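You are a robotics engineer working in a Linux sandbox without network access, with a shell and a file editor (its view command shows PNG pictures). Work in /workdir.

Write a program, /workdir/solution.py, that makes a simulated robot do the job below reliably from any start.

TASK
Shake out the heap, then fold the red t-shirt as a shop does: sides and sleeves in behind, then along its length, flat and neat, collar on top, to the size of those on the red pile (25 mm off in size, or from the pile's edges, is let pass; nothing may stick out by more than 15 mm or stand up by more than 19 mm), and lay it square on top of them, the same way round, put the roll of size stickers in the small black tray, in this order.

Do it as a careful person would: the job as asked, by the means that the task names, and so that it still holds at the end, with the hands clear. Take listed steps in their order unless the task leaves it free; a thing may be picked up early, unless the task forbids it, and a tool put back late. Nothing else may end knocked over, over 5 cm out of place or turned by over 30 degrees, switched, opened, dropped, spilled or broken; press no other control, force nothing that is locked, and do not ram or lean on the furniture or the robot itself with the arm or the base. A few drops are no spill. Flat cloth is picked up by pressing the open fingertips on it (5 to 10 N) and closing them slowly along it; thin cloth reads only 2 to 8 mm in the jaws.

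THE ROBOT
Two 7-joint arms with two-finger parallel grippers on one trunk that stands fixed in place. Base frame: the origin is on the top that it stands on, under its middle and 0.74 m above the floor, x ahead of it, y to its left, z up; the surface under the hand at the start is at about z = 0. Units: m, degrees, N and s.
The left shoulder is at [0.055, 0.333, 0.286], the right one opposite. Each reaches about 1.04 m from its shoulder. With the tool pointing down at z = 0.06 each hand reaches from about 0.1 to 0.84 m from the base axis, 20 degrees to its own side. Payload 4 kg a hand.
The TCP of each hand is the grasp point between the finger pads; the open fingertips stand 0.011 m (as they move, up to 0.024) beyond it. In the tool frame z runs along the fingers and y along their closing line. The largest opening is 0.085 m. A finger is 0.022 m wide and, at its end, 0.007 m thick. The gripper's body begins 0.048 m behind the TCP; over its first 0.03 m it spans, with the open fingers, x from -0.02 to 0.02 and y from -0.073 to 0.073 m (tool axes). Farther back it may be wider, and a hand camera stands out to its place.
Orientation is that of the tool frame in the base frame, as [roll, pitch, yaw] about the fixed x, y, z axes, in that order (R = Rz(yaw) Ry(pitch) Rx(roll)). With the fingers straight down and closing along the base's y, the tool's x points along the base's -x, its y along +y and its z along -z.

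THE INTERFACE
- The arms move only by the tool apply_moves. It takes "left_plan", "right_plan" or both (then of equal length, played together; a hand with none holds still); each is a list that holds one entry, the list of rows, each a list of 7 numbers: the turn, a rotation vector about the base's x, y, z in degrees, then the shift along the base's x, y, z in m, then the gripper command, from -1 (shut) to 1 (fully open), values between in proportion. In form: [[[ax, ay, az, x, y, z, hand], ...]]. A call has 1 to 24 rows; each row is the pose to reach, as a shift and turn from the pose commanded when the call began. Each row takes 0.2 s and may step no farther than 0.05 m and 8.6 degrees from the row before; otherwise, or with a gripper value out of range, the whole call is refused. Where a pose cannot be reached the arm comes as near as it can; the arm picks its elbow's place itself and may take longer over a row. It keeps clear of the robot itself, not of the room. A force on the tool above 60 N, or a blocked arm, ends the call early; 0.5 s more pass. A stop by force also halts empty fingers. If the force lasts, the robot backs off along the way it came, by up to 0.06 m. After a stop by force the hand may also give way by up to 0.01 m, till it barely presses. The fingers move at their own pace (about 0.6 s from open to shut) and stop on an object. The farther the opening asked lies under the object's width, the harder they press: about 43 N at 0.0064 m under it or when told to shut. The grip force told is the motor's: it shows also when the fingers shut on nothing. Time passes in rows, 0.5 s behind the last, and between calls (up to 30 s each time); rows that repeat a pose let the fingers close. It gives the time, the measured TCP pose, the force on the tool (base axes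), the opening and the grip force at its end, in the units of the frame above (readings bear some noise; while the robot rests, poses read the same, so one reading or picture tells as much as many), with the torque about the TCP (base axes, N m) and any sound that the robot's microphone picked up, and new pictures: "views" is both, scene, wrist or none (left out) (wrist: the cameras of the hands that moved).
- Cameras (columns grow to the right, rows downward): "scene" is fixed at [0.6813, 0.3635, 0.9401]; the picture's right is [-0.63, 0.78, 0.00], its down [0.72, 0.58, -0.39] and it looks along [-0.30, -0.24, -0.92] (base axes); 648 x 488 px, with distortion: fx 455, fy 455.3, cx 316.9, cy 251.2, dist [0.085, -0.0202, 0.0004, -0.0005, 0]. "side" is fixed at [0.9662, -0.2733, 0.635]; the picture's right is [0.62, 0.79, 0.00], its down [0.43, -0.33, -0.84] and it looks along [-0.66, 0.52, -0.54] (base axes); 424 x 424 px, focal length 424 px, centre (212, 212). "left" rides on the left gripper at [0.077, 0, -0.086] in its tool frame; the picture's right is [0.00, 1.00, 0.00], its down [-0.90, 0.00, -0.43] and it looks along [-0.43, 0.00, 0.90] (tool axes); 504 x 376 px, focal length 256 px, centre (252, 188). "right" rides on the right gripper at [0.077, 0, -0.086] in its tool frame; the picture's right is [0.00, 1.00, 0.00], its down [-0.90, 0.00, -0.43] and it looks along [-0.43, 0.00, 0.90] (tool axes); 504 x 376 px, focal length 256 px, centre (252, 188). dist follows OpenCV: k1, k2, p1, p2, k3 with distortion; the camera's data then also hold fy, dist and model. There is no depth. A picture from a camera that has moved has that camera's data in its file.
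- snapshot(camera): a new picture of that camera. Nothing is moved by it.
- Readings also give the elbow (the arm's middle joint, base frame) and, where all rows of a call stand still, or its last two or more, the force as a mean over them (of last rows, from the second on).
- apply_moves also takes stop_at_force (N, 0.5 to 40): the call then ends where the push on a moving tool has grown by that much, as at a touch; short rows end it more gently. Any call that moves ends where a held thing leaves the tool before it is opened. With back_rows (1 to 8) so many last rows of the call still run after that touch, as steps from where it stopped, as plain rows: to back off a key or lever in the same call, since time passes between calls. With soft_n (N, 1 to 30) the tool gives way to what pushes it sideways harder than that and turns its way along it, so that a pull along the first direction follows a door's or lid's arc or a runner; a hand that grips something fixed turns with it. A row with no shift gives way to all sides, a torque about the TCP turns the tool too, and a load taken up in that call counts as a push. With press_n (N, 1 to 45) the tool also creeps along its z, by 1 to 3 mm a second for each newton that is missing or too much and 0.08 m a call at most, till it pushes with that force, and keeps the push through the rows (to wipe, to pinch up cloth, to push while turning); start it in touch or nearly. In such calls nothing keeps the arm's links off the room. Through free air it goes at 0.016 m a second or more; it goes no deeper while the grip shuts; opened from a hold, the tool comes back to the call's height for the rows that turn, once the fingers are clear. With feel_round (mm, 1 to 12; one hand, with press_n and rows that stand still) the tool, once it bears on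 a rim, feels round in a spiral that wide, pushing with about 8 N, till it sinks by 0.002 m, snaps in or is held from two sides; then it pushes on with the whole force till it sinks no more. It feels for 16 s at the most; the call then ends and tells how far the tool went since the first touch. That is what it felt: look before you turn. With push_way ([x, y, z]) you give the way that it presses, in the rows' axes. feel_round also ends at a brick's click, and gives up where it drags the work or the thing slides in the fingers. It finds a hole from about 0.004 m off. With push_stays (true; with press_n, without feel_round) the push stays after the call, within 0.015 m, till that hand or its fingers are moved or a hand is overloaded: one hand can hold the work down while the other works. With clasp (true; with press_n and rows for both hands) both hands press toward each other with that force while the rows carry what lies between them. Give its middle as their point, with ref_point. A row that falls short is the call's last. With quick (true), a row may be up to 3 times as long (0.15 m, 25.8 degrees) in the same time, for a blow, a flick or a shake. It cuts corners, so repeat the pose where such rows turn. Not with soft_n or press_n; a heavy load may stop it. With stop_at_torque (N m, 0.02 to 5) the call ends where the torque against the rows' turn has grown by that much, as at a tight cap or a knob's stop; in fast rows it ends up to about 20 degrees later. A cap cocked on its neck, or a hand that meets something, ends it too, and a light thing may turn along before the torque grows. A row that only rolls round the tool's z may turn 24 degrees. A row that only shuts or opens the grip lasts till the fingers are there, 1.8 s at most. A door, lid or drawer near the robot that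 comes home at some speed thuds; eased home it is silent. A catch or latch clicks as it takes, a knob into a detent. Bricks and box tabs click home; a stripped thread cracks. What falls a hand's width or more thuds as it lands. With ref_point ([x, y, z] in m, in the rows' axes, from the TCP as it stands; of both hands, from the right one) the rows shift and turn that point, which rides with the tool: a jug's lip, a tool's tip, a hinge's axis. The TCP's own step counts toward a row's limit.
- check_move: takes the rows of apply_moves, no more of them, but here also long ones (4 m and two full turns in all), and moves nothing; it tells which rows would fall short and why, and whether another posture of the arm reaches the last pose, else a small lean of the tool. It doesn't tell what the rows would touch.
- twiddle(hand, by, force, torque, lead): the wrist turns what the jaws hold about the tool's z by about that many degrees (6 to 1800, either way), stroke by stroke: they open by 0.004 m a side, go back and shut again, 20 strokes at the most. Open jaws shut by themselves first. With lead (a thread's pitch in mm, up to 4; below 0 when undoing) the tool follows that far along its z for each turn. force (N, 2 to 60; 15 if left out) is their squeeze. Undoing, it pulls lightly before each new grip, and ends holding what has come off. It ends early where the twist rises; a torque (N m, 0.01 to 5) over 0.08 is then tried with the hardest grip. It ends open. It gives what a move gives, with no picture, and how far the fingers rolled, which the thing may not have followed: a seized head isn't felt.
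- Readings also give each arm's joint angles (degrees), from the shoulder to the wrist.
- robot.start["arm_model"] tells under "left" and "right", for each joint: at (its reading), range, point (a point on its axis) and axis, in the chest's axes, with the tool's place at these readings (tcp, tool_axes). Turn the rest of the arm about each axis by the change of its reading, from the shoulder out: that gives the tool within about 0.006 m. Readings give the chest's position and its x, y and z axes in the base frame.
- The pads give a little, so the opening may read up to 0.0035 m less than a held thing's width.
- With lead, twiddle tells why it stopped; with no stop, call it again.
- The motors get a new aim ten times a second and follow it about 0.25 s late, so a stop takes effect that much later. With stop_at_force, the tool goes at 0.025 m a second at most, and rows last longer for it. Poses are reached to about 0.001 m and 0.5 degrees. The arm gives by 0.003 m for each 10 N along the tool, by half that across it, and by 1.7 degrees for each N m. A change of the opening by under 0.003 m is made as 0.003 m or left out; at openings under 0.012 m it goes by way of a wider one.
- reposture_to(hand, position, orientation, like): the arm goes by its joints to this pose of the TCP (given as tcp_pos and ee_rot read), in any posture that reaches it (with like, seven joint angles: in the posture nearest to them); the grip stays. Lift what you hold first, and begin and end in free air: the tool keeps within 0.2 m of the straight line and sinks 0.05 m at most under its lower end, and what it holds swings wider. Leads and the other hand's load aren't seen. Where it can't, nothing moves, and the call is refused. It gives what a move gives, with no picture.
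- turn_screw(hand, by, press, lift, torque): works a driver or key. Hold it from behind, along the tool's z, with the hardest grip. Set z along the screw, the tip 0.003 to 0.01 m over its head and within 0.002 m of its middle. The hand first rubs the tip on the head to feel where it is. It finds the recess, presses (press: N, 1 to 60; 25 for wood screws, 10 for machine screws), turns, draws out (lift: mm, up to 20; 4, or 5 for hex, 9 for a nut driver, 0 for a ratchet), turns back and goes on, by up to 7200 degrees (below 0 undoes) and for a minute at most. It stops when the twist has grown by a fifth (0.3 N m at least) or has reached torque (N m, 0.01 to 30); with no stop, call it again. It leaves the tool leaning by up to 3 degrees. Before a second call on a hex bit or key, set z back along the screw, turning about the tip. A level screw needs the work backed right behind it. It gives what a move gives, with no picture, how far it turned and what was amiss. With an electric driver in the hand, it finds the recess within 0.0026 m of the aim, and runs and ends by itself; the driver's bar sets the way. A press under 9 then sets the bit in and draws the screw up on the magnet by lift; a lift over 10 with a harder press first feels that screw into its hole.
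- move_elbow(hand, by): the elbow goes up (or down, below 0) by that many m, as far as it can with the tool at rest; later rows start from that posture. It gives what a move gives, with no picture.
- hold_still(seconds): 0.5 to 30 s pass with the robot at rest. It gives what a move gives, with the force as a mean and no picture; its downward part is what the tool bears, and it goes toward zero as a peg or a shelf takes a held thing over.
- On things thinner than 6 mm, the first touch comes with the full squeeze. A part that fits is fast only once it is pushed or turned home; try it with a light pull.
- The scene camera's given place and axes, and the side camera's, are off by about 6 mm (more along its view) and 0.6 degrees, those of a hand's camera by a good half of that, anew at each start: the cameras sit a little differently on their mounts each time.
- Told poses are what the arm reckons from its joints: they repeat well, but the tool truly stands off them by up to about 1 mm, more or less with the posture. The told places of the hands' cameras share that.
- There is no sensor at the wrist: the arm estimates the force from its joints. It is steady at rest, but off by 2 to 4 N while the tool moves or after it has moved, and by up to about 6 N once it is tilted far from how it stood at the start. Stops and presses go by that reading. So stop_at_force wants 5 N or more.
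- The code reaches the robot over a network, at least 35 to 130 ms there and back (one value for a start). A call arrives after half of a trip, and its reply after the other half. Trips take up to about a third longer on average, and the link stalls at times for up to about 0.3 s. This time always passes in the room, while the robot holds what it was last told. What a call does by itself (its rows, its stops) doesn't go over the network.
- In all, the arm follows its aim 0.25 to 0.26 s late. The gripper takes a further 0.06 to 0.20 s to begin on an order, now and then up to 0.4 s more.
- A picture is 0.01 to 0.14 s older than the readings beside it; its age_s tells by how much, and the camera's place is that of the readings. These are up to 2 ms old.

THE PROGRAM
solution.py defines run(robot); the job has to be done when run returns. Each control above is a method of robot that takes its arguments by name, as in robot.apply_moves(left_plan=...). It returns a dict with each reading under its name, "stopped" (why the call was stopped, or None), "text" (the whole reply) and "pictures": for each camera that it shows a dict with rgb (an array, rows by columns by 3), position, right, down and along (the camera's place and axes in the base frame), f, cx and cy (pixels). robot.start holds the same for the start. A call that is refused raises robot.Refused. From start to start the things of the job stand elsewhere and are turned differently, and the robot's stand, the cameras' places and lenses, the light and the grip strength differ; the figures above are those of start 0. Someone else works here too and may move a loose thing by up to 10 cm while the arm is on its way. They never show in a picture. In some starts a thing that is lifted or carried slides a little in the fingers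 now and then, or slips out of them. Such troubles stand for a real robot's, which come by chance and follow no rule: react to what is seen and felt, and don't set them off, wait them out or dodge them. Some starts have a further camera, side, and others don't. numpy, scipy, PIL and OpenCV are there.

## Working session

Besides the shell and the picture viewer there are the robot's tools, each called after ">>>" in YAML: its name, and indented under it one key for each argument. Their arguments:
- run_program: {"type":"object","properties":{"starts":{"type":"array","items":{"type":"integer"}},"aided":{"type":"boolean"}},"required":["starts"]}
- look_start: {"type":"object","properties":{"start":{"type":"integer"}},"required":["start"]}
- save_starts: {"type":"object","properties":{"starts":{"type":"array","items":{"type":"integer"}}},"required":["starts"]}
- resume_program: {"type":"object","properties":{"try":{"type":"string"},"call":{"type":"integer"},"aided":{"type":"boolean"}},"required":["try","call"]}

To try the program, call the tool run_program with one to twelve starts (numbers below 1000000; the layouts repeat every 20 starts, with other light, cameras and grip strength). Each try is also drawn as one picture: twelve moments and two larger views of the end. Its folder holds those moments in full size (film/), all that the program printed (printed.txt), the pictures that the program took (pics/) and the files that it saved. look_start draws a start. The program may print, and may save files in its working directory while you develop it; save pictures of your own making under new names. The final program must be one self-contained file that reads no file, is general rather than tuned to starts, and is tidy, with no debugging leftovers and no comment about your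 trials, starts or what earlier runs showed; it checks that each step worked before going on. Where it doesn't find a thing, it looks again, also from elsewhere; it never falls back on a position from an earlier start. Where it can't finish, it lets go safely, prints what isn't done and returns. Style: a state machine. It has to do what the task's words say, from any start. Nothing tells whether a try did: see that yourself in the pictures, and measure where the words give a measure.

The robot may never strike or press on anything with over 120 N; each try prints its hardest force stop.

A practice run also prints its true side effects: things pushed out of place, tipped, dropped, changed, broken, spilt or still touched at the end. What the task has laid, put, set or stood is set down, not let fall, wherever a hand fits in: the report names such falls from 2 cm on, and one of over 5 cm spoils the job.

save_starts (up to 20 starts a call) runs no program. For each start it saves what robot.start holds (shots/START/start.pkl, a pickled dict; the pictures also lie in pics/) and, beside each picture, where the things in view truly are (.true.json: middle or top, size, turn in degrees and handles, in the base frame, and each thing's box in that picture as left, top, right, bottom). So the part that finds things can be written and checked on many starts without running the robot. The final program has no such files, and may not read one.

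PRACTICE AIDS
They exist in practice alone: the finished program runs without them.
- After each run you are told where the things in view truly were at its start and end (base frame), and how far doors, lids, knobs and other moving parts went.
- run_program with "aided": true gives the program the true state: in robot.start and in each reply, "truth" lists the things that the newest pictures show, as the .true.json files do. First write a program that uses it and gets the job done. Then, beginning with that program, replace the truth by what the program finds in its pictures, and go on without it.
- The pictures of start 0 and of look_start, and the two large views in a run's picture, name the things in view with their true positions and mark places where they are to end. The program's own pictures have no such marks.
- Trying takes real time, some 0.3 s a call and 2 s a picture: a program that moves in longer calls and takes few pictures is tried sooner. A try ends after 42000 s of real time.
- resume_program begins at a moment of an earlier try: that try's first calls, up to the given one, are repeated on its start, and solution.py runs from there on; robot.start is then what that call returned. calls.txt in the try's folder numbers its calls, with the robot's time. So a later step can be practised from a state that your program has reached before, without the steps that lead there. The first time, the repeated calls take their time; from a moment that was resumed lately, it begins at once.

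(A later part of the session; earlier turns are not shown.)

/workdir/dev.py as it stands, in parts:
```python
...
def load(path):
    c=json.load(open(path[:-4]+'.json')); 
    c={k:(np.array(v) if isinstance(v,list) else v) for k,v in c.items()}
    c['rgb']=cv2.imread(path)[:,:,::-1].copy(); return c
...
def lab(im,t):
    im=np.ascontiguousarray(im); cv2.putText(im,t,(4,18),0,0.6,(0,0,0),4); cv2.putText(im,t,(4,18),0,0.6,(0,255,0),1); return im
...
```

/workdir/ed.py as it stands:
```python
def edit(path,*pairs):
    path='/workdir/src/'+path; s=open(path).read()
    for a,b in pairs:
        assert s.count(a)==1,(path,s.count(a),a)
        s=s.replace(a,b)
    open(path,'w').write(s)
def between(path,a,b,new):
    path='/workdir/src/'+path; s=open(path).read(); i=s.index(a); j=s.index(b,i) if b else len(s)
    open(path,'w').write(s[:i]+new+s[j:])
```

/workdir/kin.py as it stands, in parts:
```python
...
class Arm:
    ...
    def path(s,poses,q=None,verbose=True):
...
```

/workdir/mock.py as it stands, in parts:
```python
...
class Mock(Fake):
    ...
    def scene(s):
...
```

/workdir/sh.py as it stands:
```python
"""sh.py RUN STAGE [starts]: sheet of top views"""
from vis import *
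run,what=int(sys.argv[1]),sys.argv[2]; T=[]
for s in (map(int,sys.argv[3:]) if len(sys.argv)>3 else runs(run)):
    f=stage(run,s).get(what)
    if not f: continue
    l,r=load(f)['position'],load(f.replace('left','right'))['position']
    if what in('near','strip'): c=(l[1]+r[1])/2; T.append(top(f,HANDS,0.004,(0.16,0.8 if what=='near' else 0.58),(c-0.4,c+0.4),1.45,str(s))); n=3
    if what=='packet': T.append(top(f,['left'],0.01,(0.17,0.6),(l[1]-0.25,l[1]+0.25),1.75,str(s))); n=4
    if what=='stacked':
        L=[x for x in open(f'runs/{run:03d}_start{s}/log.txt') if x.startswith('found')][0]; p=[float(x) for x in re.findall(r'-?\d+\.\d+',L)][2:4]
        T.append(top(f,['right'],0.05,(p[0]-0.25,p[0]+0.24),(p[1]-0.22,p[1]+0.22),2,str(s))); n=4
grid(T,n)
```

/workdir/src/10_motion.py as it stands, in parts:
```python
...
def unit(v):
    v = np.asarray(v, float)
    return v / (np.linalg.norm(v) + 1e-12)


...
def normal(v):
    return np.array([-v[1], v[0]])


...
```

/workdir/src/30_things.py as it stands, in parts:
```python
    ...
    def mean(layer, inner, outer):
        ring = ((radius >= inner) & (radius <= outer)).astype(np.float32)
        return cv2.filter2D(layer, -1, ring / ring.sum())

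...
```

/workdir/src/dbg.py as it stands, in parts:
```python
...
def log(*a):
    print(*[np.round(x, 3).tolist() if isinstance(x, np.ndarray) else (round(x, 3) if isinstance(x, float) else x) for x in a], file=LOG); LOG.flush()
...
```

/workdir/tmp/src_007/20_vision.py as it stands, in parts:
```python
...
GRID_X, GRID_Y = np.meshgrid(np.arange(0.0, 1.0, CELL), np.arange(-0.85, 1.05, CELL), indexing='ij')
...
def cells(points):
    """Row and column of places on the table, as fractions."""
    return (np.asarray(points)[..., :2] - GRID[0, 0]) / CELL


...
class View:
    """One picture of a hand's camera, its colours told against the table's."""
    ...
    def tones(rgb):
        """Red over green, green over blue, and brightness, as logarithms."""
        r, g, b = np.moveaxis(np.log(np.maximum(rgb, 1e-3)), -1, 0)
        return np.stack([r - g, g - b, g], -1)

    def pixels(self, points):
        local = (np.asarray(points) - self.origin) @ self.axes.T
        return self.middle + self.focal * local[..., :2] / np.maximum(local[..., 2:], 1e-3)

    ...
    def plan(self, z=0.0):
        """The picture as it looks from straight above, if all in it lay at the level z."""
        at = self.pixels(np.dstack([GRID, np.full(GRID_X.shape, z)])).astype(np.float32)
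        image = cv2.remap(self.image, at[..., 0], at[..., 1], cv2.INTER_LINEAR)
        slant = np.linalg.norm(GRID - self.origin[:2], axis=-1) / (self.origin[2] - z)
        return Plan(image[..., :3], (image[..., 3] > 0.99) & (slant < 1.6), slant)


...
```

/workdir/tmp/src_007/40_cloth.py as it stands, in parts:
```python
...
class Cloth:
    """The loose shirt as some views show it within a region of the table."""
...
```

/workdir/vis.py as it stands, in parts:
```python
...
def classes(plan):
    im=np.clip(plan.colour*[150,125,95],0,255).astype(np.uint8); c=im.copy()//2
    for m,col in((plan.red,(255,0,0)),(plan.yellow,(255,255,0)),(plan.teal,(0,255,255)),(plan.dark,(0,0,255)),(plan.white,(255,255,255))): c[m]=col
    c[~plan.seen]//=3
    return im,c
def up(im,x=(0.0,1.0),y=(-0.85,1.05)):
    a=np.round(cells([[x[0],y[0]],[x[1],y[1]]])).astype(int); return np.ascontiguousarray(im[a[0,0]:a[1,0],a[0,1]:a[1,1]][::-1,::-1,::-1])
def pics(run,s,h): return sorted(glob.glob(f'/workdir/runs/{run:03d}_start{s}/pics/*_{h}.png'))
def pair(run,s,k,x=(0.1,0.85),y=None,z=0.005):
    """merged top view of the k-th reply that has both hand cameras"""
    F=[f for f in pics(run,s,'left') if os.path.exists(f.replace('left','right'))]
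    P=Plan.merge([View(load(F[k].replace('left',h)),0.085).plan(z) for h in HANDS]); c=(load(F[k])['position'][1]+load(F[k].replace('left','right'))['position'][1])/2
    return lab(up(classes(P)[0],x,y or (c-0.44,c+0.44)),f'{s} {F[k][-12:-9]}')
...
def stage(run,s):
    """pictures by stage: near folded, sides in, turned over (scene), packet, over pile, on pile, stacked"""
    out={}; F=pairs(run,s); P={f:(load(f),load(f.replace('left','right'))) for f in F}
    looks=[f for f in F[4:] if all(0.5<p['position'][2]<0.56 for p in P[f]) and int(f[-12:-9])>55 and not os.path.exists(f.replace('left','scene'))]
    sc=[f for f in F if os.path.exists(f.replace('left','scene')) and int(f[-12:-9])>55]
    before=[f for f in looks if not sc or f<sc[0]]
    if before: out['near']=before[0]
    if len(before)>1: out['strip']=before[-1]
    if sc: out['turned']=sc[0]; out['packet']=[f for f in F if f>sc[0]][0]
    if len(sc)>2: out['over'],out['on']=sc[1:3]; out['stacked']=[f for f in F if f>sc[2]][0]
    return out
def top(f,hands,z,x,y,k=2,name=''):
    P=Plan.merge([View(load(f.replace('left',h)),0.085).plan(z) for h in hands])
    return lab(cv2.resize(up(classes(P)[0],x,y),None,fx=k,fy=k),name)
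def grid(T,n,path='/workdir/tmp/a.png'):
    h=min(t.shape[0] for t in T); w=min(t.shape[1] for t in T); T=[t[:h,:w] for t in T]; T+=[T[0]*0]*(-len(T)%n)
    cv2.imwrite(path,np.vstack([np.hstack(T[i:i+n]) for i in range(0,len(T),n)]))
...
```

```bash
cd /workdir && sed -n 60,100p src/30_things.py; cat > tmp/b2.py <<'E'
import sys; sys.path.insert(0,'/workdir')
from vis import *
v=View(load('runs/008_start14/pics/110_left.png'),0.085)
reg=(GRID_X>0.125)&(GRID_X<0.676)&(GRID_Y<0.41)
c=Cloth([v],reg,0.01)
for p in([0.35,0.05],[0.35,0.0],[0.35,-0.05],[0.35,0.2],[0.55,0.1]):
    i=tuple(np.round(cells(p)).astype(int)); print(p,c.plan.colour[i],View.tones(c.plan.colour[i]))
im,cl=classes(c.plan); cv2.imwrite('tmp/a.png',cv2.resize(np.hstack([up(im,(0.1,0.7),(-0.3,0.5)),up(cl,(0.1,0.7),(-0.3,0.5))]),None,fx=1.5,fy=1.5))
E
python3 tmp/b2.py
```

```text
    return np.array([np.percentile(points[points[:, 1] < right + 0.08, 0], 99.5), right])


def find_table_edge(view):
    """How far ahead the table ends: the first line across the view at which the colour jumps."""
    plan = view.plan(0.0)
    tones = cv2.blur(View.tones(plan.colour), (9, 1))
    jump = np.linalg.norm(tones[4:] - tones[:-4], axis=-1)
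    bare = plan.seen & ~np.roll(plan.dark | plan.red, 3, axis=0)
    usable = plan.seen[4:] & bare[:-4] & (np.abs(GRID_Y[4:] - view.origin[1]) < 0.3)
    level = np.array([np.percentile(j[u], 35) if u.sum() > 60 else 0 for j, u in zip(jump, usable)])
    level[GRID_X[4:, 0] < 0.56] = 0
    if level.max() < 0.06:
        return None
    first = int(np.argmax(level > max(0.06, 0.3 * level.max())))
    return GRID_X[first + 2 + level[first:first + 5].argmax(), 0]


def find_print(plan, region=True):
    """The middle of the print's sun and the way to it from the lettering, which lies toward the collar."""
    for sun in blobs(plan.yellow & region, 0.0025):
        middle = GRID[sun].mean(0)
        letters = plan.white & morph(plan.red, cv2.MORPH_CLOSE, 0.03) & (np.linalg.norm(GRID - middle, axis=-1) < 0.135)
        if area(letters) > 0.0006:
            return middle, unit(middle - GRID[letters].mean(0))
    return None


def find_pile(view):
    """The top one of the folded shirts."""
    plan = view.plan(PILE_TOP)
    found = find_print(plan)
    if found is None:
        return None
    return Box(found[0] - 0.075 * found[1], found[1], 0.36, 0.28).fitted(plan.cloth(), plan.seen)
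[0.35, 0.05] [1.3990203 1.5533015 1.3922868] [-0.10461041  0.10943505  0.44038263]
[0.35, 0.0] [1.4001759 1.5664232 1.420781 ] [-0.11219686  0.09758809  0.44879478]
[0.35, -0.05] [0.56960255 0.6443184  0.81735575] [-0.12325418 -0.2378814  -0.43956226]
[0.35, 0.2] [1.0298684  0.54116035 0.61941075] [ 0.64347064 -0.13505298 -0.61403966]
[0.55, 0.1] [1.0140713 1.0297155 1.0823231] [-0.01530932 -0.04982714  0.02928259]
```

View /workdir/tmp/a.png

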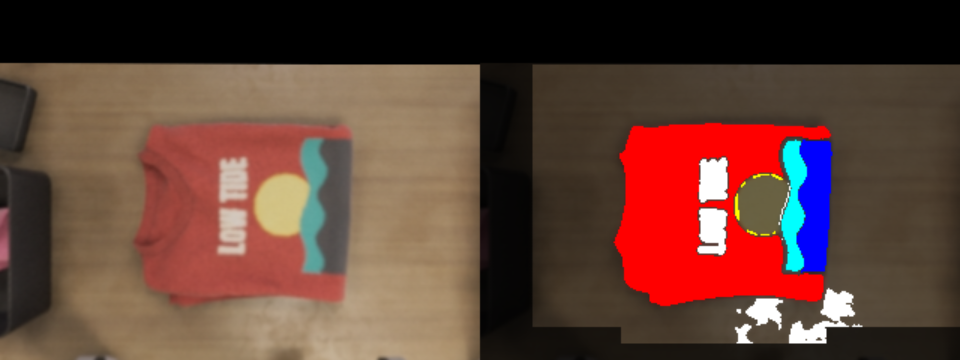

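```bash
cd /workdir && for s in 0 1 5 11 12 14 15 18; do echo "$s $(grep -h 'near edge' runs/008_start$s/log.txt | sed 's/.*near edge//') | $(grep -h '^strip' runs/008_start$s/log.txt | sed 's/.*far/far/')"; done; python3 sh.py 8 strip 0 5 11 12 14 15
```

```text
0  [0.143, 0.132, 0.124, 0.118, 0.117, 0.116, 0.115, 0.124, 0.133] | far [0.136, 0.137, 0.138, 0.138, 0.139, 0.138, 0.143, 0.14, 0.148]
1  [0.132, 0.125, 0.12, 0.115, 0.113, 0.113, 0.111, 0.113, 0.116] | far [0.134, 0.136, 0.133, 0.137, 0.134, 0.138, 0.14, 0.147, 0.146]
5  [0.153, 0.143, 0.134, 0.128, 0.123, 0.122, 0.121, 0.118, 0.124] | far [0.126, 0.13, 0.133, 0.137, 0.14, 0.139, 0.14, 0.139, 0.142]
11  [0.143, 0.134, 0.126, 0.121, 0.116, 0.113, 0.11, 0.115, 0.122] | far [0.135, 0.135, 0.139, 0.137, 0.136, 0.137, 0.137, 0.138, 0.144]
12  [0.147, 0.136, 0.127, 0.124, 0.123, 0.122, 0.118, 0.122, 0.131] | far [0.124, 0.13, 0.134, 0.14, 0.144, 0.138, 0.139, 0.138, 0.131]
14  [0.154, 0.143, 0.138, 0.135, 0.135, 0.135, 0.132, 0.139, 0.154] | far [0.124, 0.131, 0.137, 0.138, 0.142, 0.139, 0.142, 0.141, 0.138]
15  [0.141, 0.132, 0.125, 0.121, 0.121, 0.122, 0.12, 0.126, 0.134] | far [0.135, 0.137, 0.137, 0.14, 0.14, 0.135, 0.143, 0.141, 0.136]
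18  [0.146, 0.138, 0.133, 0.133, 0.13, 0.13, 0.13, 0.135, 0.145] | far [0.13, 0.134, 0.135, 0.137, 0.138, 0.137, 0.138, 0.137, 0.133]
```

View /workdir/tmp/a.png

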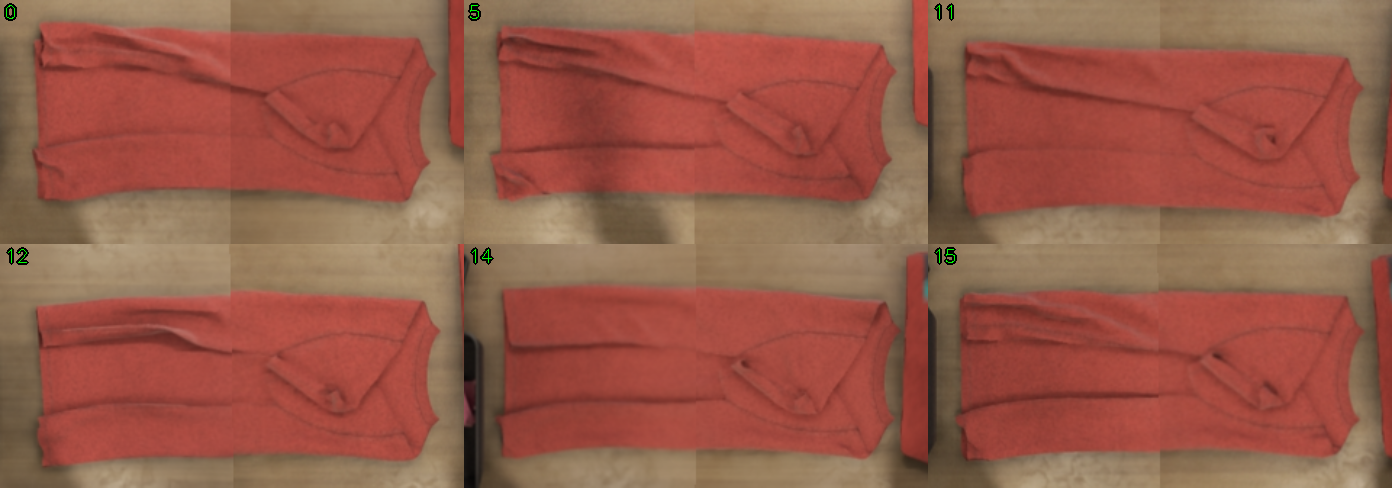

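```bash
cd /workdir && python3 ed.py 2>/dev/null; python3 - <<'E'
import re
s=open('/workdir/vis.py').read()
s=s.replace("if len(sc)>2: out['over'],out['on']=sc[1:3]; out['stacked']=[f for f in F if f>sc[2]][0]","if len(sc)>2: out['over'],out['on']=sc[-2:]; out['stacked']=[f for f in F if f>sc[-1]][0]")
open('/workdir/vis.py','w').write(s)
E
cat > tmp/b3.py <<'E'
import sys; sys.path.insert(0,'/workdir')
from vis import *
T=[]
for s in (1,15):
    st=stage(8,s); L=[x for x in open(f'runs/008_start{s}/log.txt') if x.startswith('found')][0]; p=[float(x) for x in re.findall(r'-?\d+\.\d+',L)][2:4]
    l=load(st['packet'])['position']
    T.append(top(st['packet'],['left'],0.01,(0.15,0.6),(l[1]-0.23,l[1]+0.23),2.4,str(s)))
    T.append(top(st['stacked'],['right'],0.05,(p[0]-0.23,p[0]+0.22),(p[1]-0.23,p[1]+0.23),2.4,str(s)))
    a=cv2.imread([f for f in pics(8,s,'right') if f>st['stacked'].replace('left','right')][0]); T.append(cv2.resize(a,(580,432)))
h=min(t.shape[0] for t in T); cv2.imwrite('tmp/a.png',np.vstack([np.hstack([t[:h,:440] if i<2 else t[:h] for i,t in enumerate(T[k:k+3])]) for k in (0,3)]))
E
python3 tmp/b3.py; grep -v '^     ' runs/008_start15/log.txt | sed -n '/== stack/,/return_tray/p' | cut -c1-250; grep -h -A1 '^stacked' runs/008_start{1,15}/log.txt | cut -c1-250
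```

```text
== stack
unwinding left [9.4, -0.7, -43.1, 82.1, 9.2, 91.3, -51.8]
packet [0.363, 0.083] -88.683 0.356 0.292 sun [0.06, -0.003] -84.592
   edge 0 -1 [0.164, 0.177, 0.173, 0.167, 0.166, 0.171, 0.18, 0.168, 0.161]
   edge 0 1 [0.175, 0.178, 0.179, 0.18, 0.18, 0.178, 0.177, 0.175, 0.173]
   edge 1 -1 [0.139, 0.144, 0.148, 0.149, 0.147, 0.145, 0.146, 0.147, 0.148]
   edge 1 1 [0.127, 0.147, 0.146, 0.148, 0.149, 0.146, 0.145, 0.142, 0.141]
folded t=252.8 real=7512 ('l', [0.305, 0.09, 0.426], [-3.2, 1.1, -1.1], 0.0851, -20) ('r', [0.36, -0.4, 0.35], [0.2, 0.6, -0.4], 0.0847, 32) 
edge grips ('left', [0.484, 0.207], 91, [-13.0, -0.0]) ('right', [0.225, 0.201], -269, [13.0, 0.0]) 0.046
pinched t=263.2 real=7740 ('l', [0.462, 0.206, 0.006], [1.5, 0.0, 6.8], 0.0065, -40) ('r', [0.244, 0.204, 0.007], [-2.9, -0.4, 6.8], 0.0068, 41) 
stack {'left': array([-0.12043971,  0.10225569]), 'right': array([-0.12376189, -0.11551655])} 92.571 [0.581, -0.42] [0.257, -0.442]
peeled t=266.3 real=7882 ('l', [0.467, -0.094, 0.317], [-0.3, -0.4, 0.0], 0.0061, -42) ('r', [0.253, -0.098, 0.315], [-0.9, 0.6, -0.6], 0.0065, 51) 
over the pile t=270.9 real=8075 ('l', [0.576, -0.318, 0.374], [-3.5, -0.4, -2.7], 0.0051, -26) ('r', [0.587, -0.536, 0.374], [-0.6, 0.8, -0.8], 0.0061, 85) 
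on the pile t=275.2 real=8256 ('l', [0.252, -0.34, 0.057], [-2.9, 0.2, 0.8], 0.0047, -21) ('r', [0.263, -0.557, 0.058], [1.5, 0.1, -0.4], 0.0061, 89) 
== inspect
stacked t=284.3 real=8341 ('l', [0.45, 0.062, 0.3], [-1.6, 0.2, -1.3], 0.0851, 9) ('r', [0.382, -0.384, 0.461], [-0.8, 0.0, 0.6], 0.0847, 38) 
result (array([ 0.00188079, -0.01091392]), -1.8069218106169878, np.float64(0.3677200000000004), np.float64(0.3090000000000004))
== return_tray
stacked t=281.1 real=8111 ('l', [0.45, 0.188, 0.3], [0.4, 0.4, -0.5], 0.0851, 12) ('r', [0.496, -0.261, 0.462], [1.0, 1.9, -0.1], 0.0851, 33) 
     [[0.433, -0.349, 0.047], [0.433, -0.215, 0.049], [0.555, -0.355, 0.047], [0.542, -0.263, 0.05]] neck [0.387, -0.292, 0.043] top 0.086 open 0.28
--
stacked t=284.3 real=8341 ('l', [0.45, 0.062, 0.3], [-1.6, 0.2, -1.3], 0.0851, 9) ('r', [0.382, -0.384, 0.461], [-0.8, 0.0, 0.6], 0.0847, 38) 
     [[0.253, -0.498, 0.044], [0.267, -0.354, 0.048], [0.399, -0.444, 0.044], [0.433, -0.426, 0.062]] neck [0.219, -0.447, 0.041] top 0.073 open 0.3
```

View /workdir/tmp/a.png

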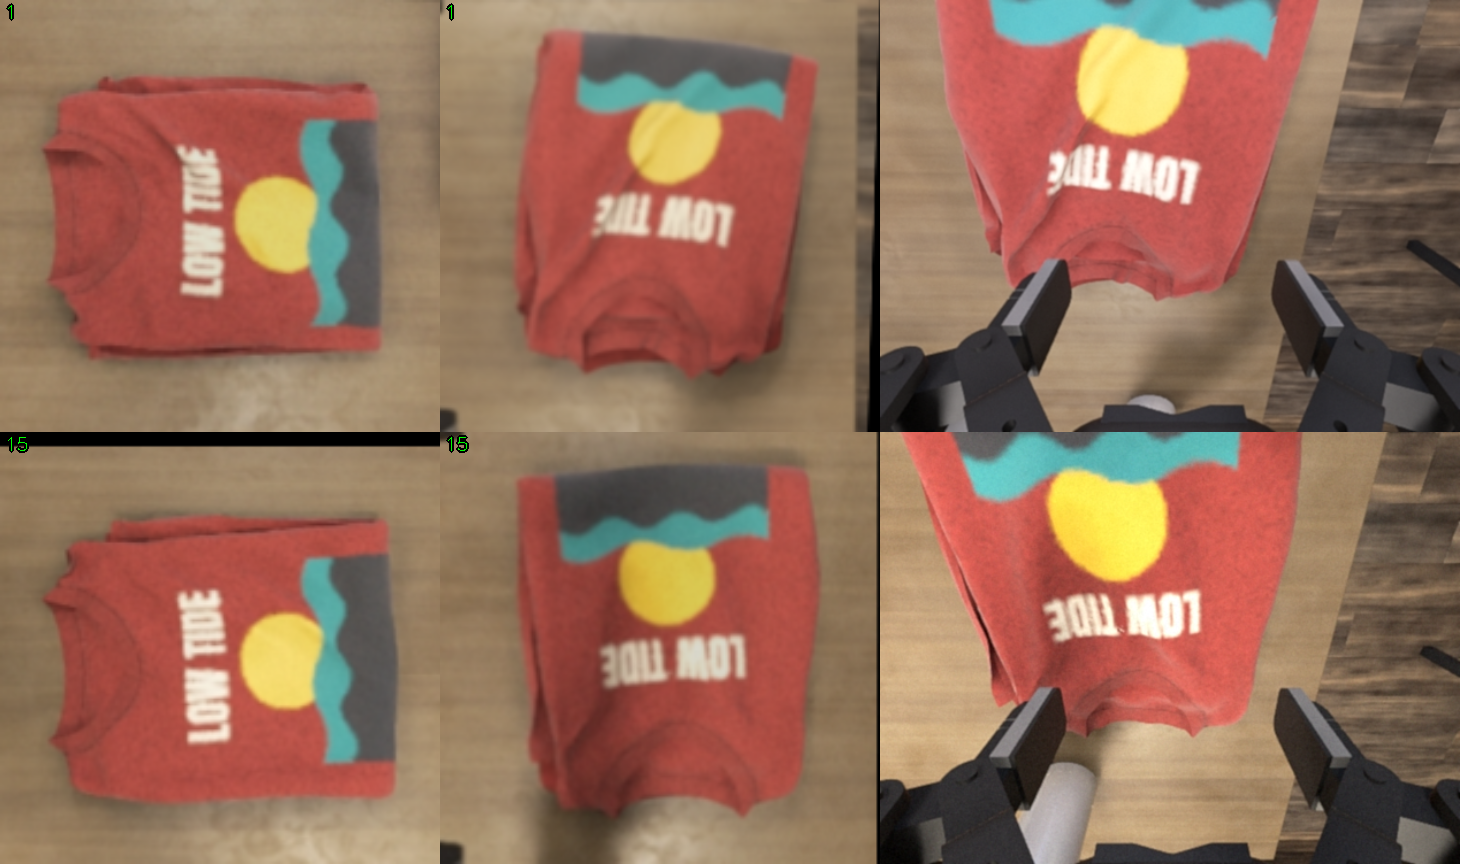

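```bash
cd /workdir && for s in 0 5 11 12 15 18; do echo "--- $s"; sed -n '/== fold_length/,/^folded/p' runs/008_start$s/log.txt | grep -E '^(strip|pinched|dragged|turned|packet|folded|     \[)' | sed -E 's/top \[.*//; s/t=[0-9.]+ real=[0-9]+//; s/\], \[[-0-9., ]+\], (0\.[0-9]+), -?[0-9]+\)/] \1)/g' | cut -c1-170; done; sed -n '/== fold_length/,$p' runs/008_start15/log.txt | grep -A1 '^folded' | tail -1
```

```text
--- 0
     [[0.321, 0.453, 0.009], [0.493, 0.431, 0.018], [0.348, -0.089, 0.023], [0.433, -0.103, 0.005]] neck [0.375, -0.214, 0.003] top 0.032 open 0.53
strip [0.386, 0.105] 88.578 0.68 0.277 
pinched  ('l', [0.489, -0.2, 0.005] 0.0) ('r', [0.268, -0.183, 0.003] 0.0) 
     [[0.321, 0.453, 0.009], [0.493, 0.431, 0.018], [0.351, -0.09, 0.023], [0.435, -0.105, 0.005]] neck [0.372, -0.212, 0.002] top 0.031 open 0.53
pinched  ('l', [0.49, -0.191, 0.004] 0.0052) ('r', [0.268, -0.175, 0.003] 0.0024) 
     [[0.322, 0.452, 0.009], [0.493, 0.43, 0.018], [0.352, -0.091, 0.023], [0.435, -0.106, 0.005]] neck [0.373, -0.195, 0.015] top 0.031 open 0.52
pinched  ('l', [0.49, -0.191, 0.004] 0.0052) ('r', [0.268, -0.167, 0.005] 0.0064) 
     [[0.322, 0.452, 0.009], [0.493, 0.43, 0.018], [0.352, -0.091, 0.023], [0.436, -0.106, 0.005]] neck [0.375, -0.191, 0.019] top 0.031 open 0.52
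dragged  ('l', [0.48, -0.481, 0.064] 0.0044) ('r', [0.261, -0.46, 0.068] 0.0032) 
     [[0.329, 0.161, 0.01], [0.492, 0.136, 0.018], [0.346, -0.377, 0.064], [0.425, -0.393, 0.045]] neck [0.368, -0.48, 0.082] top 0.096 open 0.51
turned over  ('l', [0.498, 0.18, 0.016] 0.0044) ('r', [0.276, 0.168, 0.018] 0.0032) 
     [[0.329, 0.186, 0.01], [0.489, 0.167, 0.005], [0.38, 0.021, 0.005], [0.44, 0.101, 0.01]] neck [0.388, 0.168, 0.038] top 0.049 open 0.27
packet [0.389, 0.04] -90.388 0.344 0.291 sun [0.062, -0.003] -90.272
folded  ('l', [0.332, 0.049, 0.427] 0.0852) ('r', [0.36, -0.4, 0.349] 0.0848) 
--- 5
     [[0.306, 0.645, 0.014], [0.497, 0.623, 0.02], [0.339, 0.097, 0.032], [0.419, 0.105, 0.005]] neck [0.378, -0.026, 0.004] top 0.035 open 0.53
strip [0.384, 0.29] 88.801 0.675 0.278 
pinched  ('l', [0.487, -0.01, 0.005] 0.0) ('r', [0.268, 0.006, 0.004] 0.0023) 
     [[0.306, 0.645, 0.014], [0.497, 0.623, 0.02], [0.339, 0.097, 0.032], [0.42, 0.104, 0.005]] neck [0.37, -0.017, 0.003] top 0.035 open 0.52
pinched  ('l', [0.489, -0.0, 0.005] 0.0027) ('r', [0.267, 0.014, 0.005] 0.0023) 
     [[0.307, 0.645, 0.013], [0.497, 0.623, 0.02], [0.34, 0.097, 0.032], [0.42, 0.103, 0.005]] neck [0.374, -0.01, 0.006] top 0.035 open 0.51
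pinched  ('l', [0.489, -0.0, 0.005] 0.0027) ('r', [0.267, 0.023, 0.004] 0.0039) 
     [[0.307, 0.645, 0.013], [0.497, 0.623, 0.02], [0.34, 0.097, 0.032], [0.42, 0.103, 0.005]] neck [0.375, -0.005, 0.017] top 0.035 open 0.51
dragged  ('l', [0.48, -0.4, 0.069] 0.0027) ('r', [0.259, -0.377, 0.069] 0.0023) 
     [[0.292, 0.259, 0.019], [0.485, 0.231, 0.019], [0.337, -0.295, 0.067], [0.405, -0.285, 0.044]] neck [0.368, -0.403, 0.071] top 0.089 open 0.52
turned over  ('l', [0.495, 0.263, 0.017] 0.0027) ('r', [0.272, 0.249, 0.017] 0.0023) 
     [[0.293, 0.278, 0.019], [0.475, 0.263, 0.007], [0.355, 0.087, 0.005], [0.421, 0.142, 0.01]] neck [0.385, 0.259, 0.031] top 0.046 open 0.27
packet [0.379, 0.119] -90.406 0.335 0.292 sun [0.068, 0.008] -86.738
folded  ('l', [0.328, 0.133, 0.426] 0.0846) ('r', [0.36, -0.4, 0.35] 0.085) 
--- 11
     [[0.306, 0.411, 0.011], [0.473, 0.394, 0.02], [0.338, -0.127, 0.033], [0.408, -0.135, 0.005]] neck [0.35, -0.258, 0.002] top 0.035 open 0.52
strip [0.357, 0.063] 88.66 0.681 0.273 
pinched  ('l', [0.459, -0.236, 0.004] 0.002) ('r', [0.24, -0.225, 0.004] 0.0028) 
     [[0.306, 0.41, 0.011], [0.472, 0.394, 0.02], [0.34, -0.127, 0.033], [0.41, -0.139, 0.005]] neck [0.346, -0.249, 0.009] top 0.035 open 0.52
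pinched  ('l', [0.457, -0.229, 0.005] 0.0056) ('r', [0.24, -0.225, 0.004] 0.0028) 
     [[0.307, 0.41, 0.011], [0.472, 0.393, 0.019], [0.34, -0.127, 0.033], [0.409, -0.139, 0.005]] neck [0.348, -0.24, 0.011] top 0.035 open 0.51
dragged  ('l', [0.453, -0.442, 0.065] 0.0044) ('r', [0.237, -0.439, 0.068] 0.0028) 
     [[0.309, 0.196, 0.012], [0.469, 0.178, 0.02], [0.34, -0.326, 0.074], [0.402, -0.346, 0.047]] neck [0.345, -0.451, 0.078] top 0.086 open 0.51
turned over  ('l', [0.468, 0.216, 0.016] 0.0052) ('r', [0.252, 0.223, 0.016] 0.0028) 
     [[0.311, 0.221, 0.009], [0.471, 0.206, 0.005], [0.33, 0.07, 0.006], [0.409, 0.117, 0.01]] neck [0.361, 0.215, 0.034] top 0.042 open 0.26
packet [0.355, 0.072] -90.548 0.347 0.289 sun [0.07, 0.01] -81.745
folded  ('l', [0.304, 0.089, 0.425] 0.0848) ('r', [0.359, -0.399, 0.35] 0.0852) 
--- 12
     [[0.283, 0.415, 0.012], [0.426, 0.409, 0.026], [0.307, -0.113, 0.031], [0.402, -0.128, 0.005]] neck [0.352, -0.249, 0.002] top 0.037 open 0.53
strip [0.35, 0.072] 90.979 0.677 0.276 
pinched  ('l', [0.466, -0.224, 0.004] 0.0027) ('r', [0.245, -0.223, 0.004] 0.0036) 
     [[0.283, 0.415, 0.012], [0.427, 0.409, 0.026], [0.309, -0.115, 0.031], [0.402, -0.131, 0.005]] neck [0.348, -0.243, 0.006] top 0.037 open 0.52
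dragged  ('l', [0.469, -0.453, 0.064] 0.0023) ('r', [0.249, -0.454, 0.068] 0.0032) 
     [[0.265, 0.183, 0.012], [0.409, 0.177, 0.026], [0.307, -0.344, 0.072], [0.394, -0.351, 0.045]] neck [0.344, -0.471, 0.052] top 0.083 open 0.52
turned over  ('l', [0.458, 0.211, 0.016] 0.0023) ('r', [0.239, 0.203, 0.016] 0.0036) 
     [[0.268, 0.212, 0.001], [0.376, 0.202, 0.014], [0.299, 0.049, 0.005], [0.382, 0.093, 0.021]] neck [0.34, 0.201, 0.03] top 0.048 open 0.26
packet [0.332, 0.067] -88.213 0.343 0.284 sun [0.069, 0.005] -90.974
folded  ('l', [0.297, 0.073, 0.426] 0.0853) ('r', [0.36, -0.4, 0.35] 0.0848) 
--- 15
     [[0.282, 0.427, 0.012], [0.436, 0.408, 0.012], [0.318, -0.124, 0.03], [0.414, -0.122, 0.005]] neck [0.351, -0.245, 0.003] top 0.039 open 0.53
strip [0.357, 0.075] 90.116 0.684 0.273 
pinched  ('l', [0.467, -0.227, 0.004] 0.0021) ('r', [0.248, -0.221, 0.004] 0.0025) 
     [[0.282, 0.427, 0.012], [0.436, 0.408, 0.012], [0.319, -0.125, 0.03], [0.415, -0.124, 0.005]] neck [0.349, -0.244, 0.004] top 0.039 open 0.53
pinched  ('l', [0.468, -0.22, 0.004] 0.0036) ('r', [0.248, -0.221, 0.004] 0.0025) 
     [[0.285, 0.425, 0.015], [0.436, 0.407, 0.012], [0.319, -0.126, 0.031], [0.415, -0.125, 0.005]] neck [0.353, -0.237, 0.008] top 0.039 open 0.52
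dragged  ('l', [0.466, -0.446, 0.064] 0.0036) ('r', [0.249, -0.449, 0.069] 0.0025) 
     [[0.301, 0.199, 0.017], [0.443, 0.178, 0.012], [0.321, -0.342, 0.073], [0.413, -0.347, 0.045]] neck [0.353, -0.461, 0.07] top 0.087 open 0.52
turned over  ('l', [0.464, 0.224, 0.017] 0.0036) ('r', [0.249, 0.224, 0.015] 0.0025) 
     [[0.301, 0.218, 0.002], [0.444, 0.203, 0.005], [0.355, 0.078, 0.004], [0.407, 0.129, 0.01]] neck [0.352, 0.216, 0.027] top 0.044 open 0.27
packet [0.363, 0.083] -88.683 0.356 0.292 sun [0.06, -0.003] -84.592
folded  ('l', [0.305, 0.09, 0.426] 0.0851) ('r', [0.36, -0.4, 0.35] 0.0847) 
--- 18
     [[0.282, 0.421, 0.012], [0.422, 0.395, 0.021], [0.316, -0.126, 0.02], [0.407, -0.122, 0.005]] neck [0.365, -0.251, 0.003] top 0.034 open 0.52
strip [0.361, 0.074] 88.975 0.669 0.272 
pinched  ('l', [0.463, -0.228, 0.004] 0.0028) ('r', [0.248, -0.207, 0.004] 0.0036) 
     [[0.282, 0.421, 0.012], [0.422, 0.395, 0.021], [0.317, -0.127, 0.021], [0.408, -0.125, 0.006]] neck [0.356, -0.238, 0.011] top 0.034 open 0.51
dragged  ('l', [0.459, -0.484, 0.064] 0.0024) ('r', [0.244, -0.465, 0.068] 0.0036) 
     [[0.306, 0.173, 0.015], [0.439, 0.141, 0.021], [0.27, -0.36, 0.064], [0.399, -0.372, 0.045]] neck [0.35, -0.49, 0.074] top 0.086 open 0.51
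turned over  ('l', [0.472, 0.214, 0.016] 0.0028) ('r', [0.255, 0.201, 0.016] 0.0036) 
     [[0.31, 0.214, 0.003], [0.434, 0.181, 0.007], [0.298, 0.077, 0.009], [0.408, 0.096, 0.011]] neck [0.364, 0.196, 0.034] top 0.05 open 0.26
packet [0.368, 0.067] -92.605 0.348 0.284 sun [0.063, 0.011] -88.332
folded  ('l', [0.309, 0.068, 0.426] 0.0852) ('r', [0.36, -0.399, 0.35] 0.0848) 
     [[0.301, 0.22, 0.005], [0.443, 0.2, 0.009], [0.355, 0.078, 0.004], [0.407, 0.128, 0.01]] neck [0.351, 0.252, 0.002] top 0.036 open 0.29
```

```bash
cd /workdir && python3 - <<'E'
import re,glob
for run in (7,8):
  for s in sorted(int(d.split('start')[1]) for d in glob.glob(f'runs/00{run}_start*')):
    L=open(f'runs/00{run}_start{s}/log.txt').read().split('\n'); out=[]
    for a,b in zip(L,L[1:]):
        for k in('near folded','pulled in','sides in','folded ','stacked'):
            if a.startswith(k) and 'top' in b:
                zs=re.findall(r'\[-?[\d.]+, -?[\d.]+, (-?[\d.]+)\]',b)[:4]
                out.append(f"{k[:6]} {re.search(r'top ([\d.]+)',b)[1]} {[int(float(z)*1000) for z in zs]}")
    print(run,s,' | '.join(out))
E
python3 - <<'E'
import json,glob
f=sorted(glob.glob('/workdir/shots/0/pics/*scene.true.json'))[0]
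for t in json.load(open(f)) if isinstance(json.load(open(f)),list) else json.load(open(f))['things']:
    if 'red' in t['name'] or 'pile' in t['name']: print(t)
E
```

```text
7 0 near f 0.029 [13, 2, 1, 7] | sides  0.036 [13, 15, 26, 5] | folded 0.037 [9, 15, 9, 24] | stacke 0.071 [21, 38, 44, 45]
7 1 near f 0.026 [8, 2, 2, 10] | sides  0.035 [9, 23, 15, 11] | folded 0.044 [11, 20, 6, 15] | stacke 0.074 [19, 54, 44, 44]
7 3 near f 0.034 [5, 2, 1, 6] | sides  0.038 [6, 19, 20, 9] | folded 0.047 [7, 22, 8, 27] | stacke 0.076 [23, 40, 46, 51]
7 4 near f 0.037 [5, 2, -3, 12] | pulled 0.037 [5, 2, 4, 11] | sides  0.037 [5, 8, 19, 5] | folded 0.056 [5, 21, 15, 21] | stacke 0.09 [14, 51, 65, 59]
7 5 near f 0.042 [5, 2, 3, 32] | sides  0.046 [5, 22, 22, 14] | folded 0.051 [5, 18, 9, 29] | stacke 0.08 [2, 38, 56, 52]
7 6 near f 0.034 [4, 6, 1, 29] | sides  0.049 [4, 20, 20, 14]
7 9 
7 11 near f 0.026 [2, 2, 1, 15] | sides  0.031 [2, 22, 19, 15] | folded 0.052 [2, 19, 8, 16] | stacke 0.072 [2, 58, 44, 48]
7 12 near f 0.044 [5, 2, -10, 8] | pulled 0.045 [5, 2, 6, 8] | sides  0.045 [4, 15, 30, 6]
7 14 near f 0.032 [5, 2, -12, 22] | pulled 0.036 [5, 2, 1, 20] | sides  0.046 [5, 21, 20, 15]
7 15 near f 0.035 [2, 2, 2, 11] | sides  0.036 [2, 22, 27, 8] | folded 0.058 [4, 18, 5, 6] | stacke 0.078 [5, 63, 51, 45]
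7 18 near f 0.04 [4, 2, -11, 20] | pulled 0.039 [4, 2, 1, 20] | sides  0.041 [4, 9, 29, 19]
8 0 near f 0.023 [9, 2, 2, 11] | sides  0.032 [9, 18, 23, 5] | folded 0.036 [3, 12, 5, 10] | stacke 0.079 [5, 16, 16, 52]
8 1 near f 0.031 [8, 15, 2, 13] | sides  0.032 [8, 19, 18, 6] | folded 0.052 [6, 10, 9, 15] | stacke 0.086 [47, 49, 47, 50]
8 3 
8 4 near f 0.041 [5, 2, -25, 6] | pulled 0.041 [5, 2, 14, 6] | sides  0.055 [5, 9, 36, 5]
8 5 near f 0.029 [13, 2, 4, 7] | sides  0.035 [14, 20, 32, 5] | folded 0.046 [15, 10, 5, 10] | stacke 0.113 [44, 58, 44, 55]
8 6 near f 0.047 [2, 2, 3, 8] | sides  0.041 [2, 17, 28, 5] | folded 0.041 [2, 11, 4, 19]
8 9 near f 0.05 [5, 12, 2, 9] | sides  0.044 [5, 12, 17, 5] | folded 0.045 [4, 12, 5, 27] | stacke 0.117 [47, 37, 48, 95]
8 11 near f 0.023 [10, 2, 3, 8] | sides  0.035 [11, 20, 33, 5] | folded 0.038 [4, 10, 6, 10] | stacke 0.116 [41, 50, 53, 48]
8 12 near f 0.023 [13, 2, -21, 8] | pulled 0.032 [12, 2, 5, 8] | sides  0.037 [12, 26, 31, 5] | folded 0.041 [2, 13, 5, 21] | stacke 0.116 [41, 41, 40, 50]
8 14 near f 0.021 [11, 10, -26, 13] | pulled 0.041 [11, 10, 4, 13] | sides  0.037 [11, 20, 21, 11]
8 15 near f 0.021 [10, 2, 3, 8] | pulled 0.022 [11, 2, 9, 8] | sides  0.039 [12, 12, 30, 5] | folded 0.036 [5, 9, 4, 10] | stacke 0.073 [44, 48, 44, 62]
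8 18 near f 0.025 [9, 2, -39, 7] | pulled 0.042 [10, 2, 3, 7] | sides  0.034 [12, 21, 20, 5] | folded 0.047 [3, 8, 9, 11] | stacke 0.096 [13, 14, 63, 47]
{'name': 'red t-shirt', 'centre': [0.494, -0.005, 0.041], 'corners': [[0.559, 0.08, 0.058], [0.394, 0.059, 0.008], [0.419, -0.134, 0.009], [0.597, -0.076, 0.009]], 'top_z': 0.131, 'own_corners': [[0.399, -0.018, 0.009], [0.502, 0.017, 0.001], [0.408, -0.112, 0.008], [0.419, 0.059, 0.001]], 'lies_open': 0.12, 'neck': [0.6, -0.039, 0.004], 'box': [173, 196, 284, 295]}
```

```bash
cd /workdir && cat > tmp/b4.py <<'E'
import sys; sys.path.insert(0,'/workdir')
from vis import *
T=[]
for h,box in(('right',(130,330,20,250)),('left',(150,350,60,290))):
  for s in (0,11,14,15):
    f=stage(8,s)['strip'].replace('left',h); a=cv2.imread(f)
    T.append(lab(cv2.resize(a[box[2]:box[3],box[0]+20:box[1]+20],None,fx=1.9,fy=1.9,interpolation=cv2.INTER_CUBIC),f'{s}{h}'))
grid(T,4)
E
python3 tmp/b4.py
```

```text
(no output)
```

View /workdir/tmp/a.png

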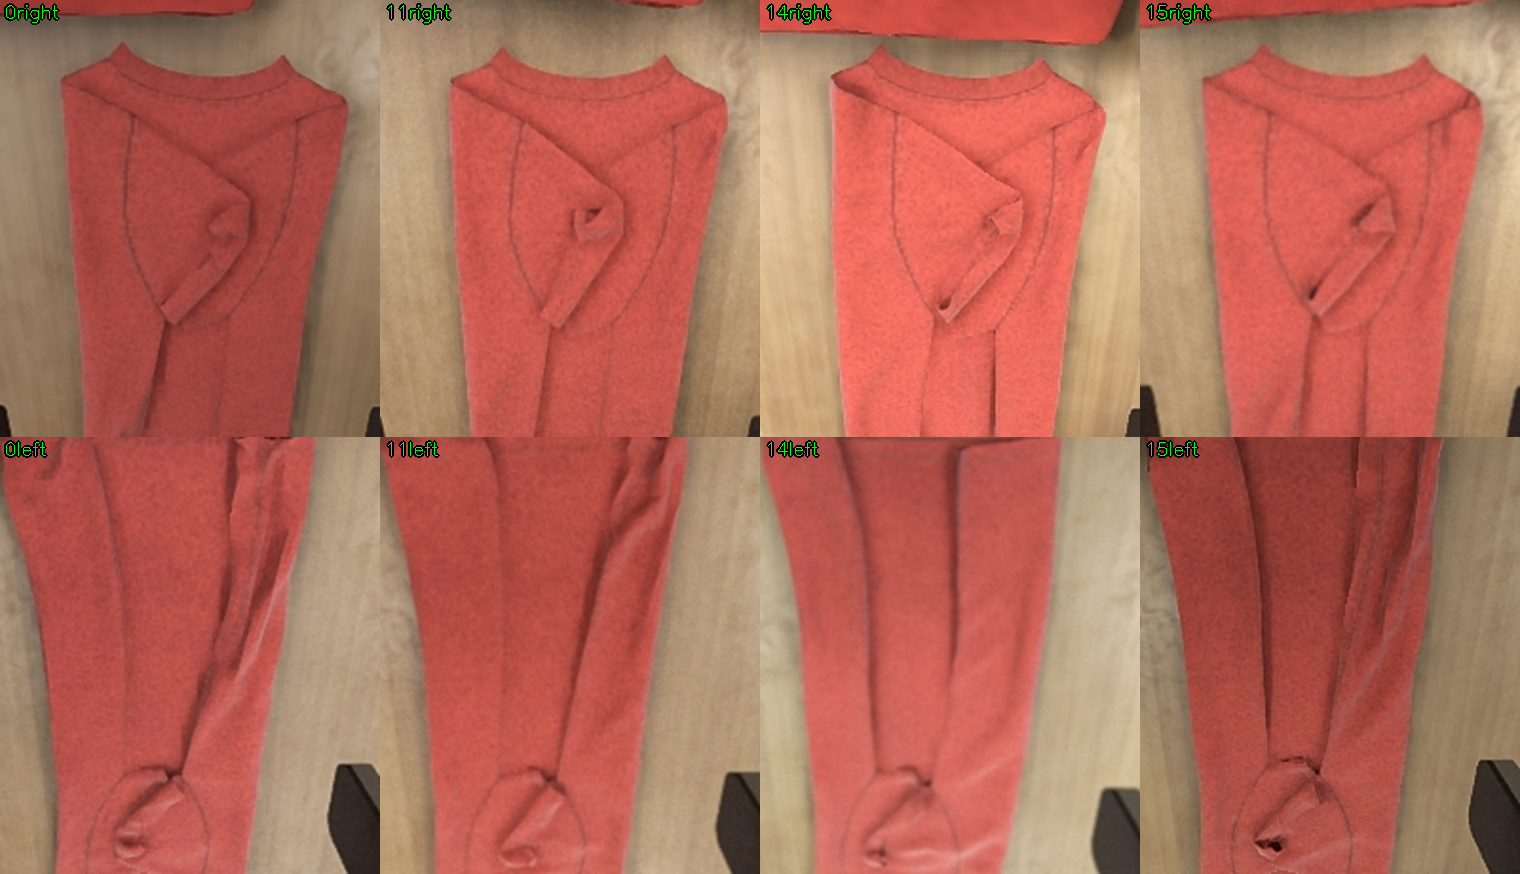

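```bash
cd /workdir && cat > hmap.py <<'E'
"""height map by plane sweep from two or more pictures"""
from vis import *
def hmap(files,x,y,zs,cell=0.001,win=0.012):
    X,Y=np.meshgrid(np.arange(*x,cell),np.arange(*y,cell),indexing='ij'); V=[View(load(f),0.085) for f in files]
    def warp(v,z,d=(0,0)):
        at=v.pixels(np.dstack([X+d[0],Y+d[1],np.full(X.shape,z)])).astype(np.float32)
        im=np.log(np.maximum(cv2.remap(v.image[...,:3],at[...,0],at[...,1],cv2.INTER_CUBIC),0.02)); return im
    def hp(im): return im-cv2.GaussianBlur(im,(0,0),6)
    g=lambda a: cv2.GaussianBlur(a,(0,0),win/cell)
    def score(z,d):
        a,b=hp(warp(V[0],z)),hp(warp(V[1],z,d)); a,b=np.tanh(a/0.04),np.tanh(b/0.04)
        return g((a*b).sum(-1))/np.sqrt(g((a*a).sum(-1))*g((b*b).sum(-1))+1e-9)
    base=unit((V[1].origin-V[0].origin)[:2]); best=None
    for e in np.arange(-0.008,0.0081,0.001):
        S=np.array([score(z,e*normal(base)) for z in zs[::2]]); m=S.max(0).mean()
        if best is None or m>best[0]: best=(m,e)
    S=np.array([score(z,best[1]*normal(base)) for z in zs]); H=zs[S.argmax(0)]
    return H,S.max(0),warp(V[0],np.median(H))
def draw(H,C,im,z0,z1):
    c=cv2.applyColorMap(np.clip((H-z0)/(z1-z0)*255,0,255).astype(np.uint8),cv2.COLORMAP_TURBO); c[C<0.25]=0
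    a=np.clip(np.exp(im)*[150,125,95],0,255).astype(np.uint8)[...,::-1]
    return np.hstack([a[::-1,::-1],c[::-1,::-1]])
if __name__=='__main__':
    H,C,im=hmap(['runs/008_start14/pics/112_left.png','runs/008_start14/pics/112_right.png'],(0.15,0.55),(-0.15,0.33),np.arange(-0.01,0.05,0.001),win=0.008)
    cv2.imwrite('tmp/a.png',cv2.resize(draw(H,C,im,-0.005,0.045),None,fx=1.4,fy=1.4))
    print(np.round(H[30:-30:30,20:-20:24][::-1,::-1]*1000).astype(int))
E
python3 hmap.py; grep -A1 'gave up' runs/008_start14/log.txt | tail -1
```

```text
[[ 41  20  11  12  28   8  10   5 -10   7  29   6  30  49  -1   6   2  23
    5]
 [ 21  12  30  17  49  13   4  35  44  14  40  40  20  35  36 -10  20  15
   29]
 [ 11  13  13  12  46  49  44  25  25  24  23  24  26  29  31  -6  19  19
   49]
 [  8  29  13  23  48  49  49  25  25  27  25  22  22  22  28  -2  17  18
    6]
 [ 10  12  11  10  30  37  38  37  36  34  29  25  22  22  23  -7  16  15
    3]
 [ 23  24  12  35   2 -10  49  36  37  30  29  33  24  22  20  42  17  17
    5]
 [ 19  11  11  10  20  21  22  28  30  33  34  31  23  23  19  -9  14  13
    7]
 [ 20  17  11  -2   4  45  26  26  36  37  34  27  20  19  20  44  15  13
   16]
 [ 27  18  21  -5  36   5  49 -10 -10  -6  49  24  22  22  26  -4  17  11
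    3]
 [ 27  20  23 -10 -10   5  34  33  49  15 -10  38  28  29  30   2  -3  -8
  -10]
 [ -8  36  14  19  -2   5  18  33  47  -8  -7  25  15  11  15  43  45  10
   11]
 [ -5   6  14  -7  12  39   5  -2   8  49  26  21  37   7  48  42  24   2
   28]]
     [[0.257, 0.212, 0.001], [0.384, 0.205, 0.018], [0.33, 0.074, 0.005], [0.401, 0.121, 0.02]] neck [0.363, 0.256, 0.002] top 0.043 open 0.28
```

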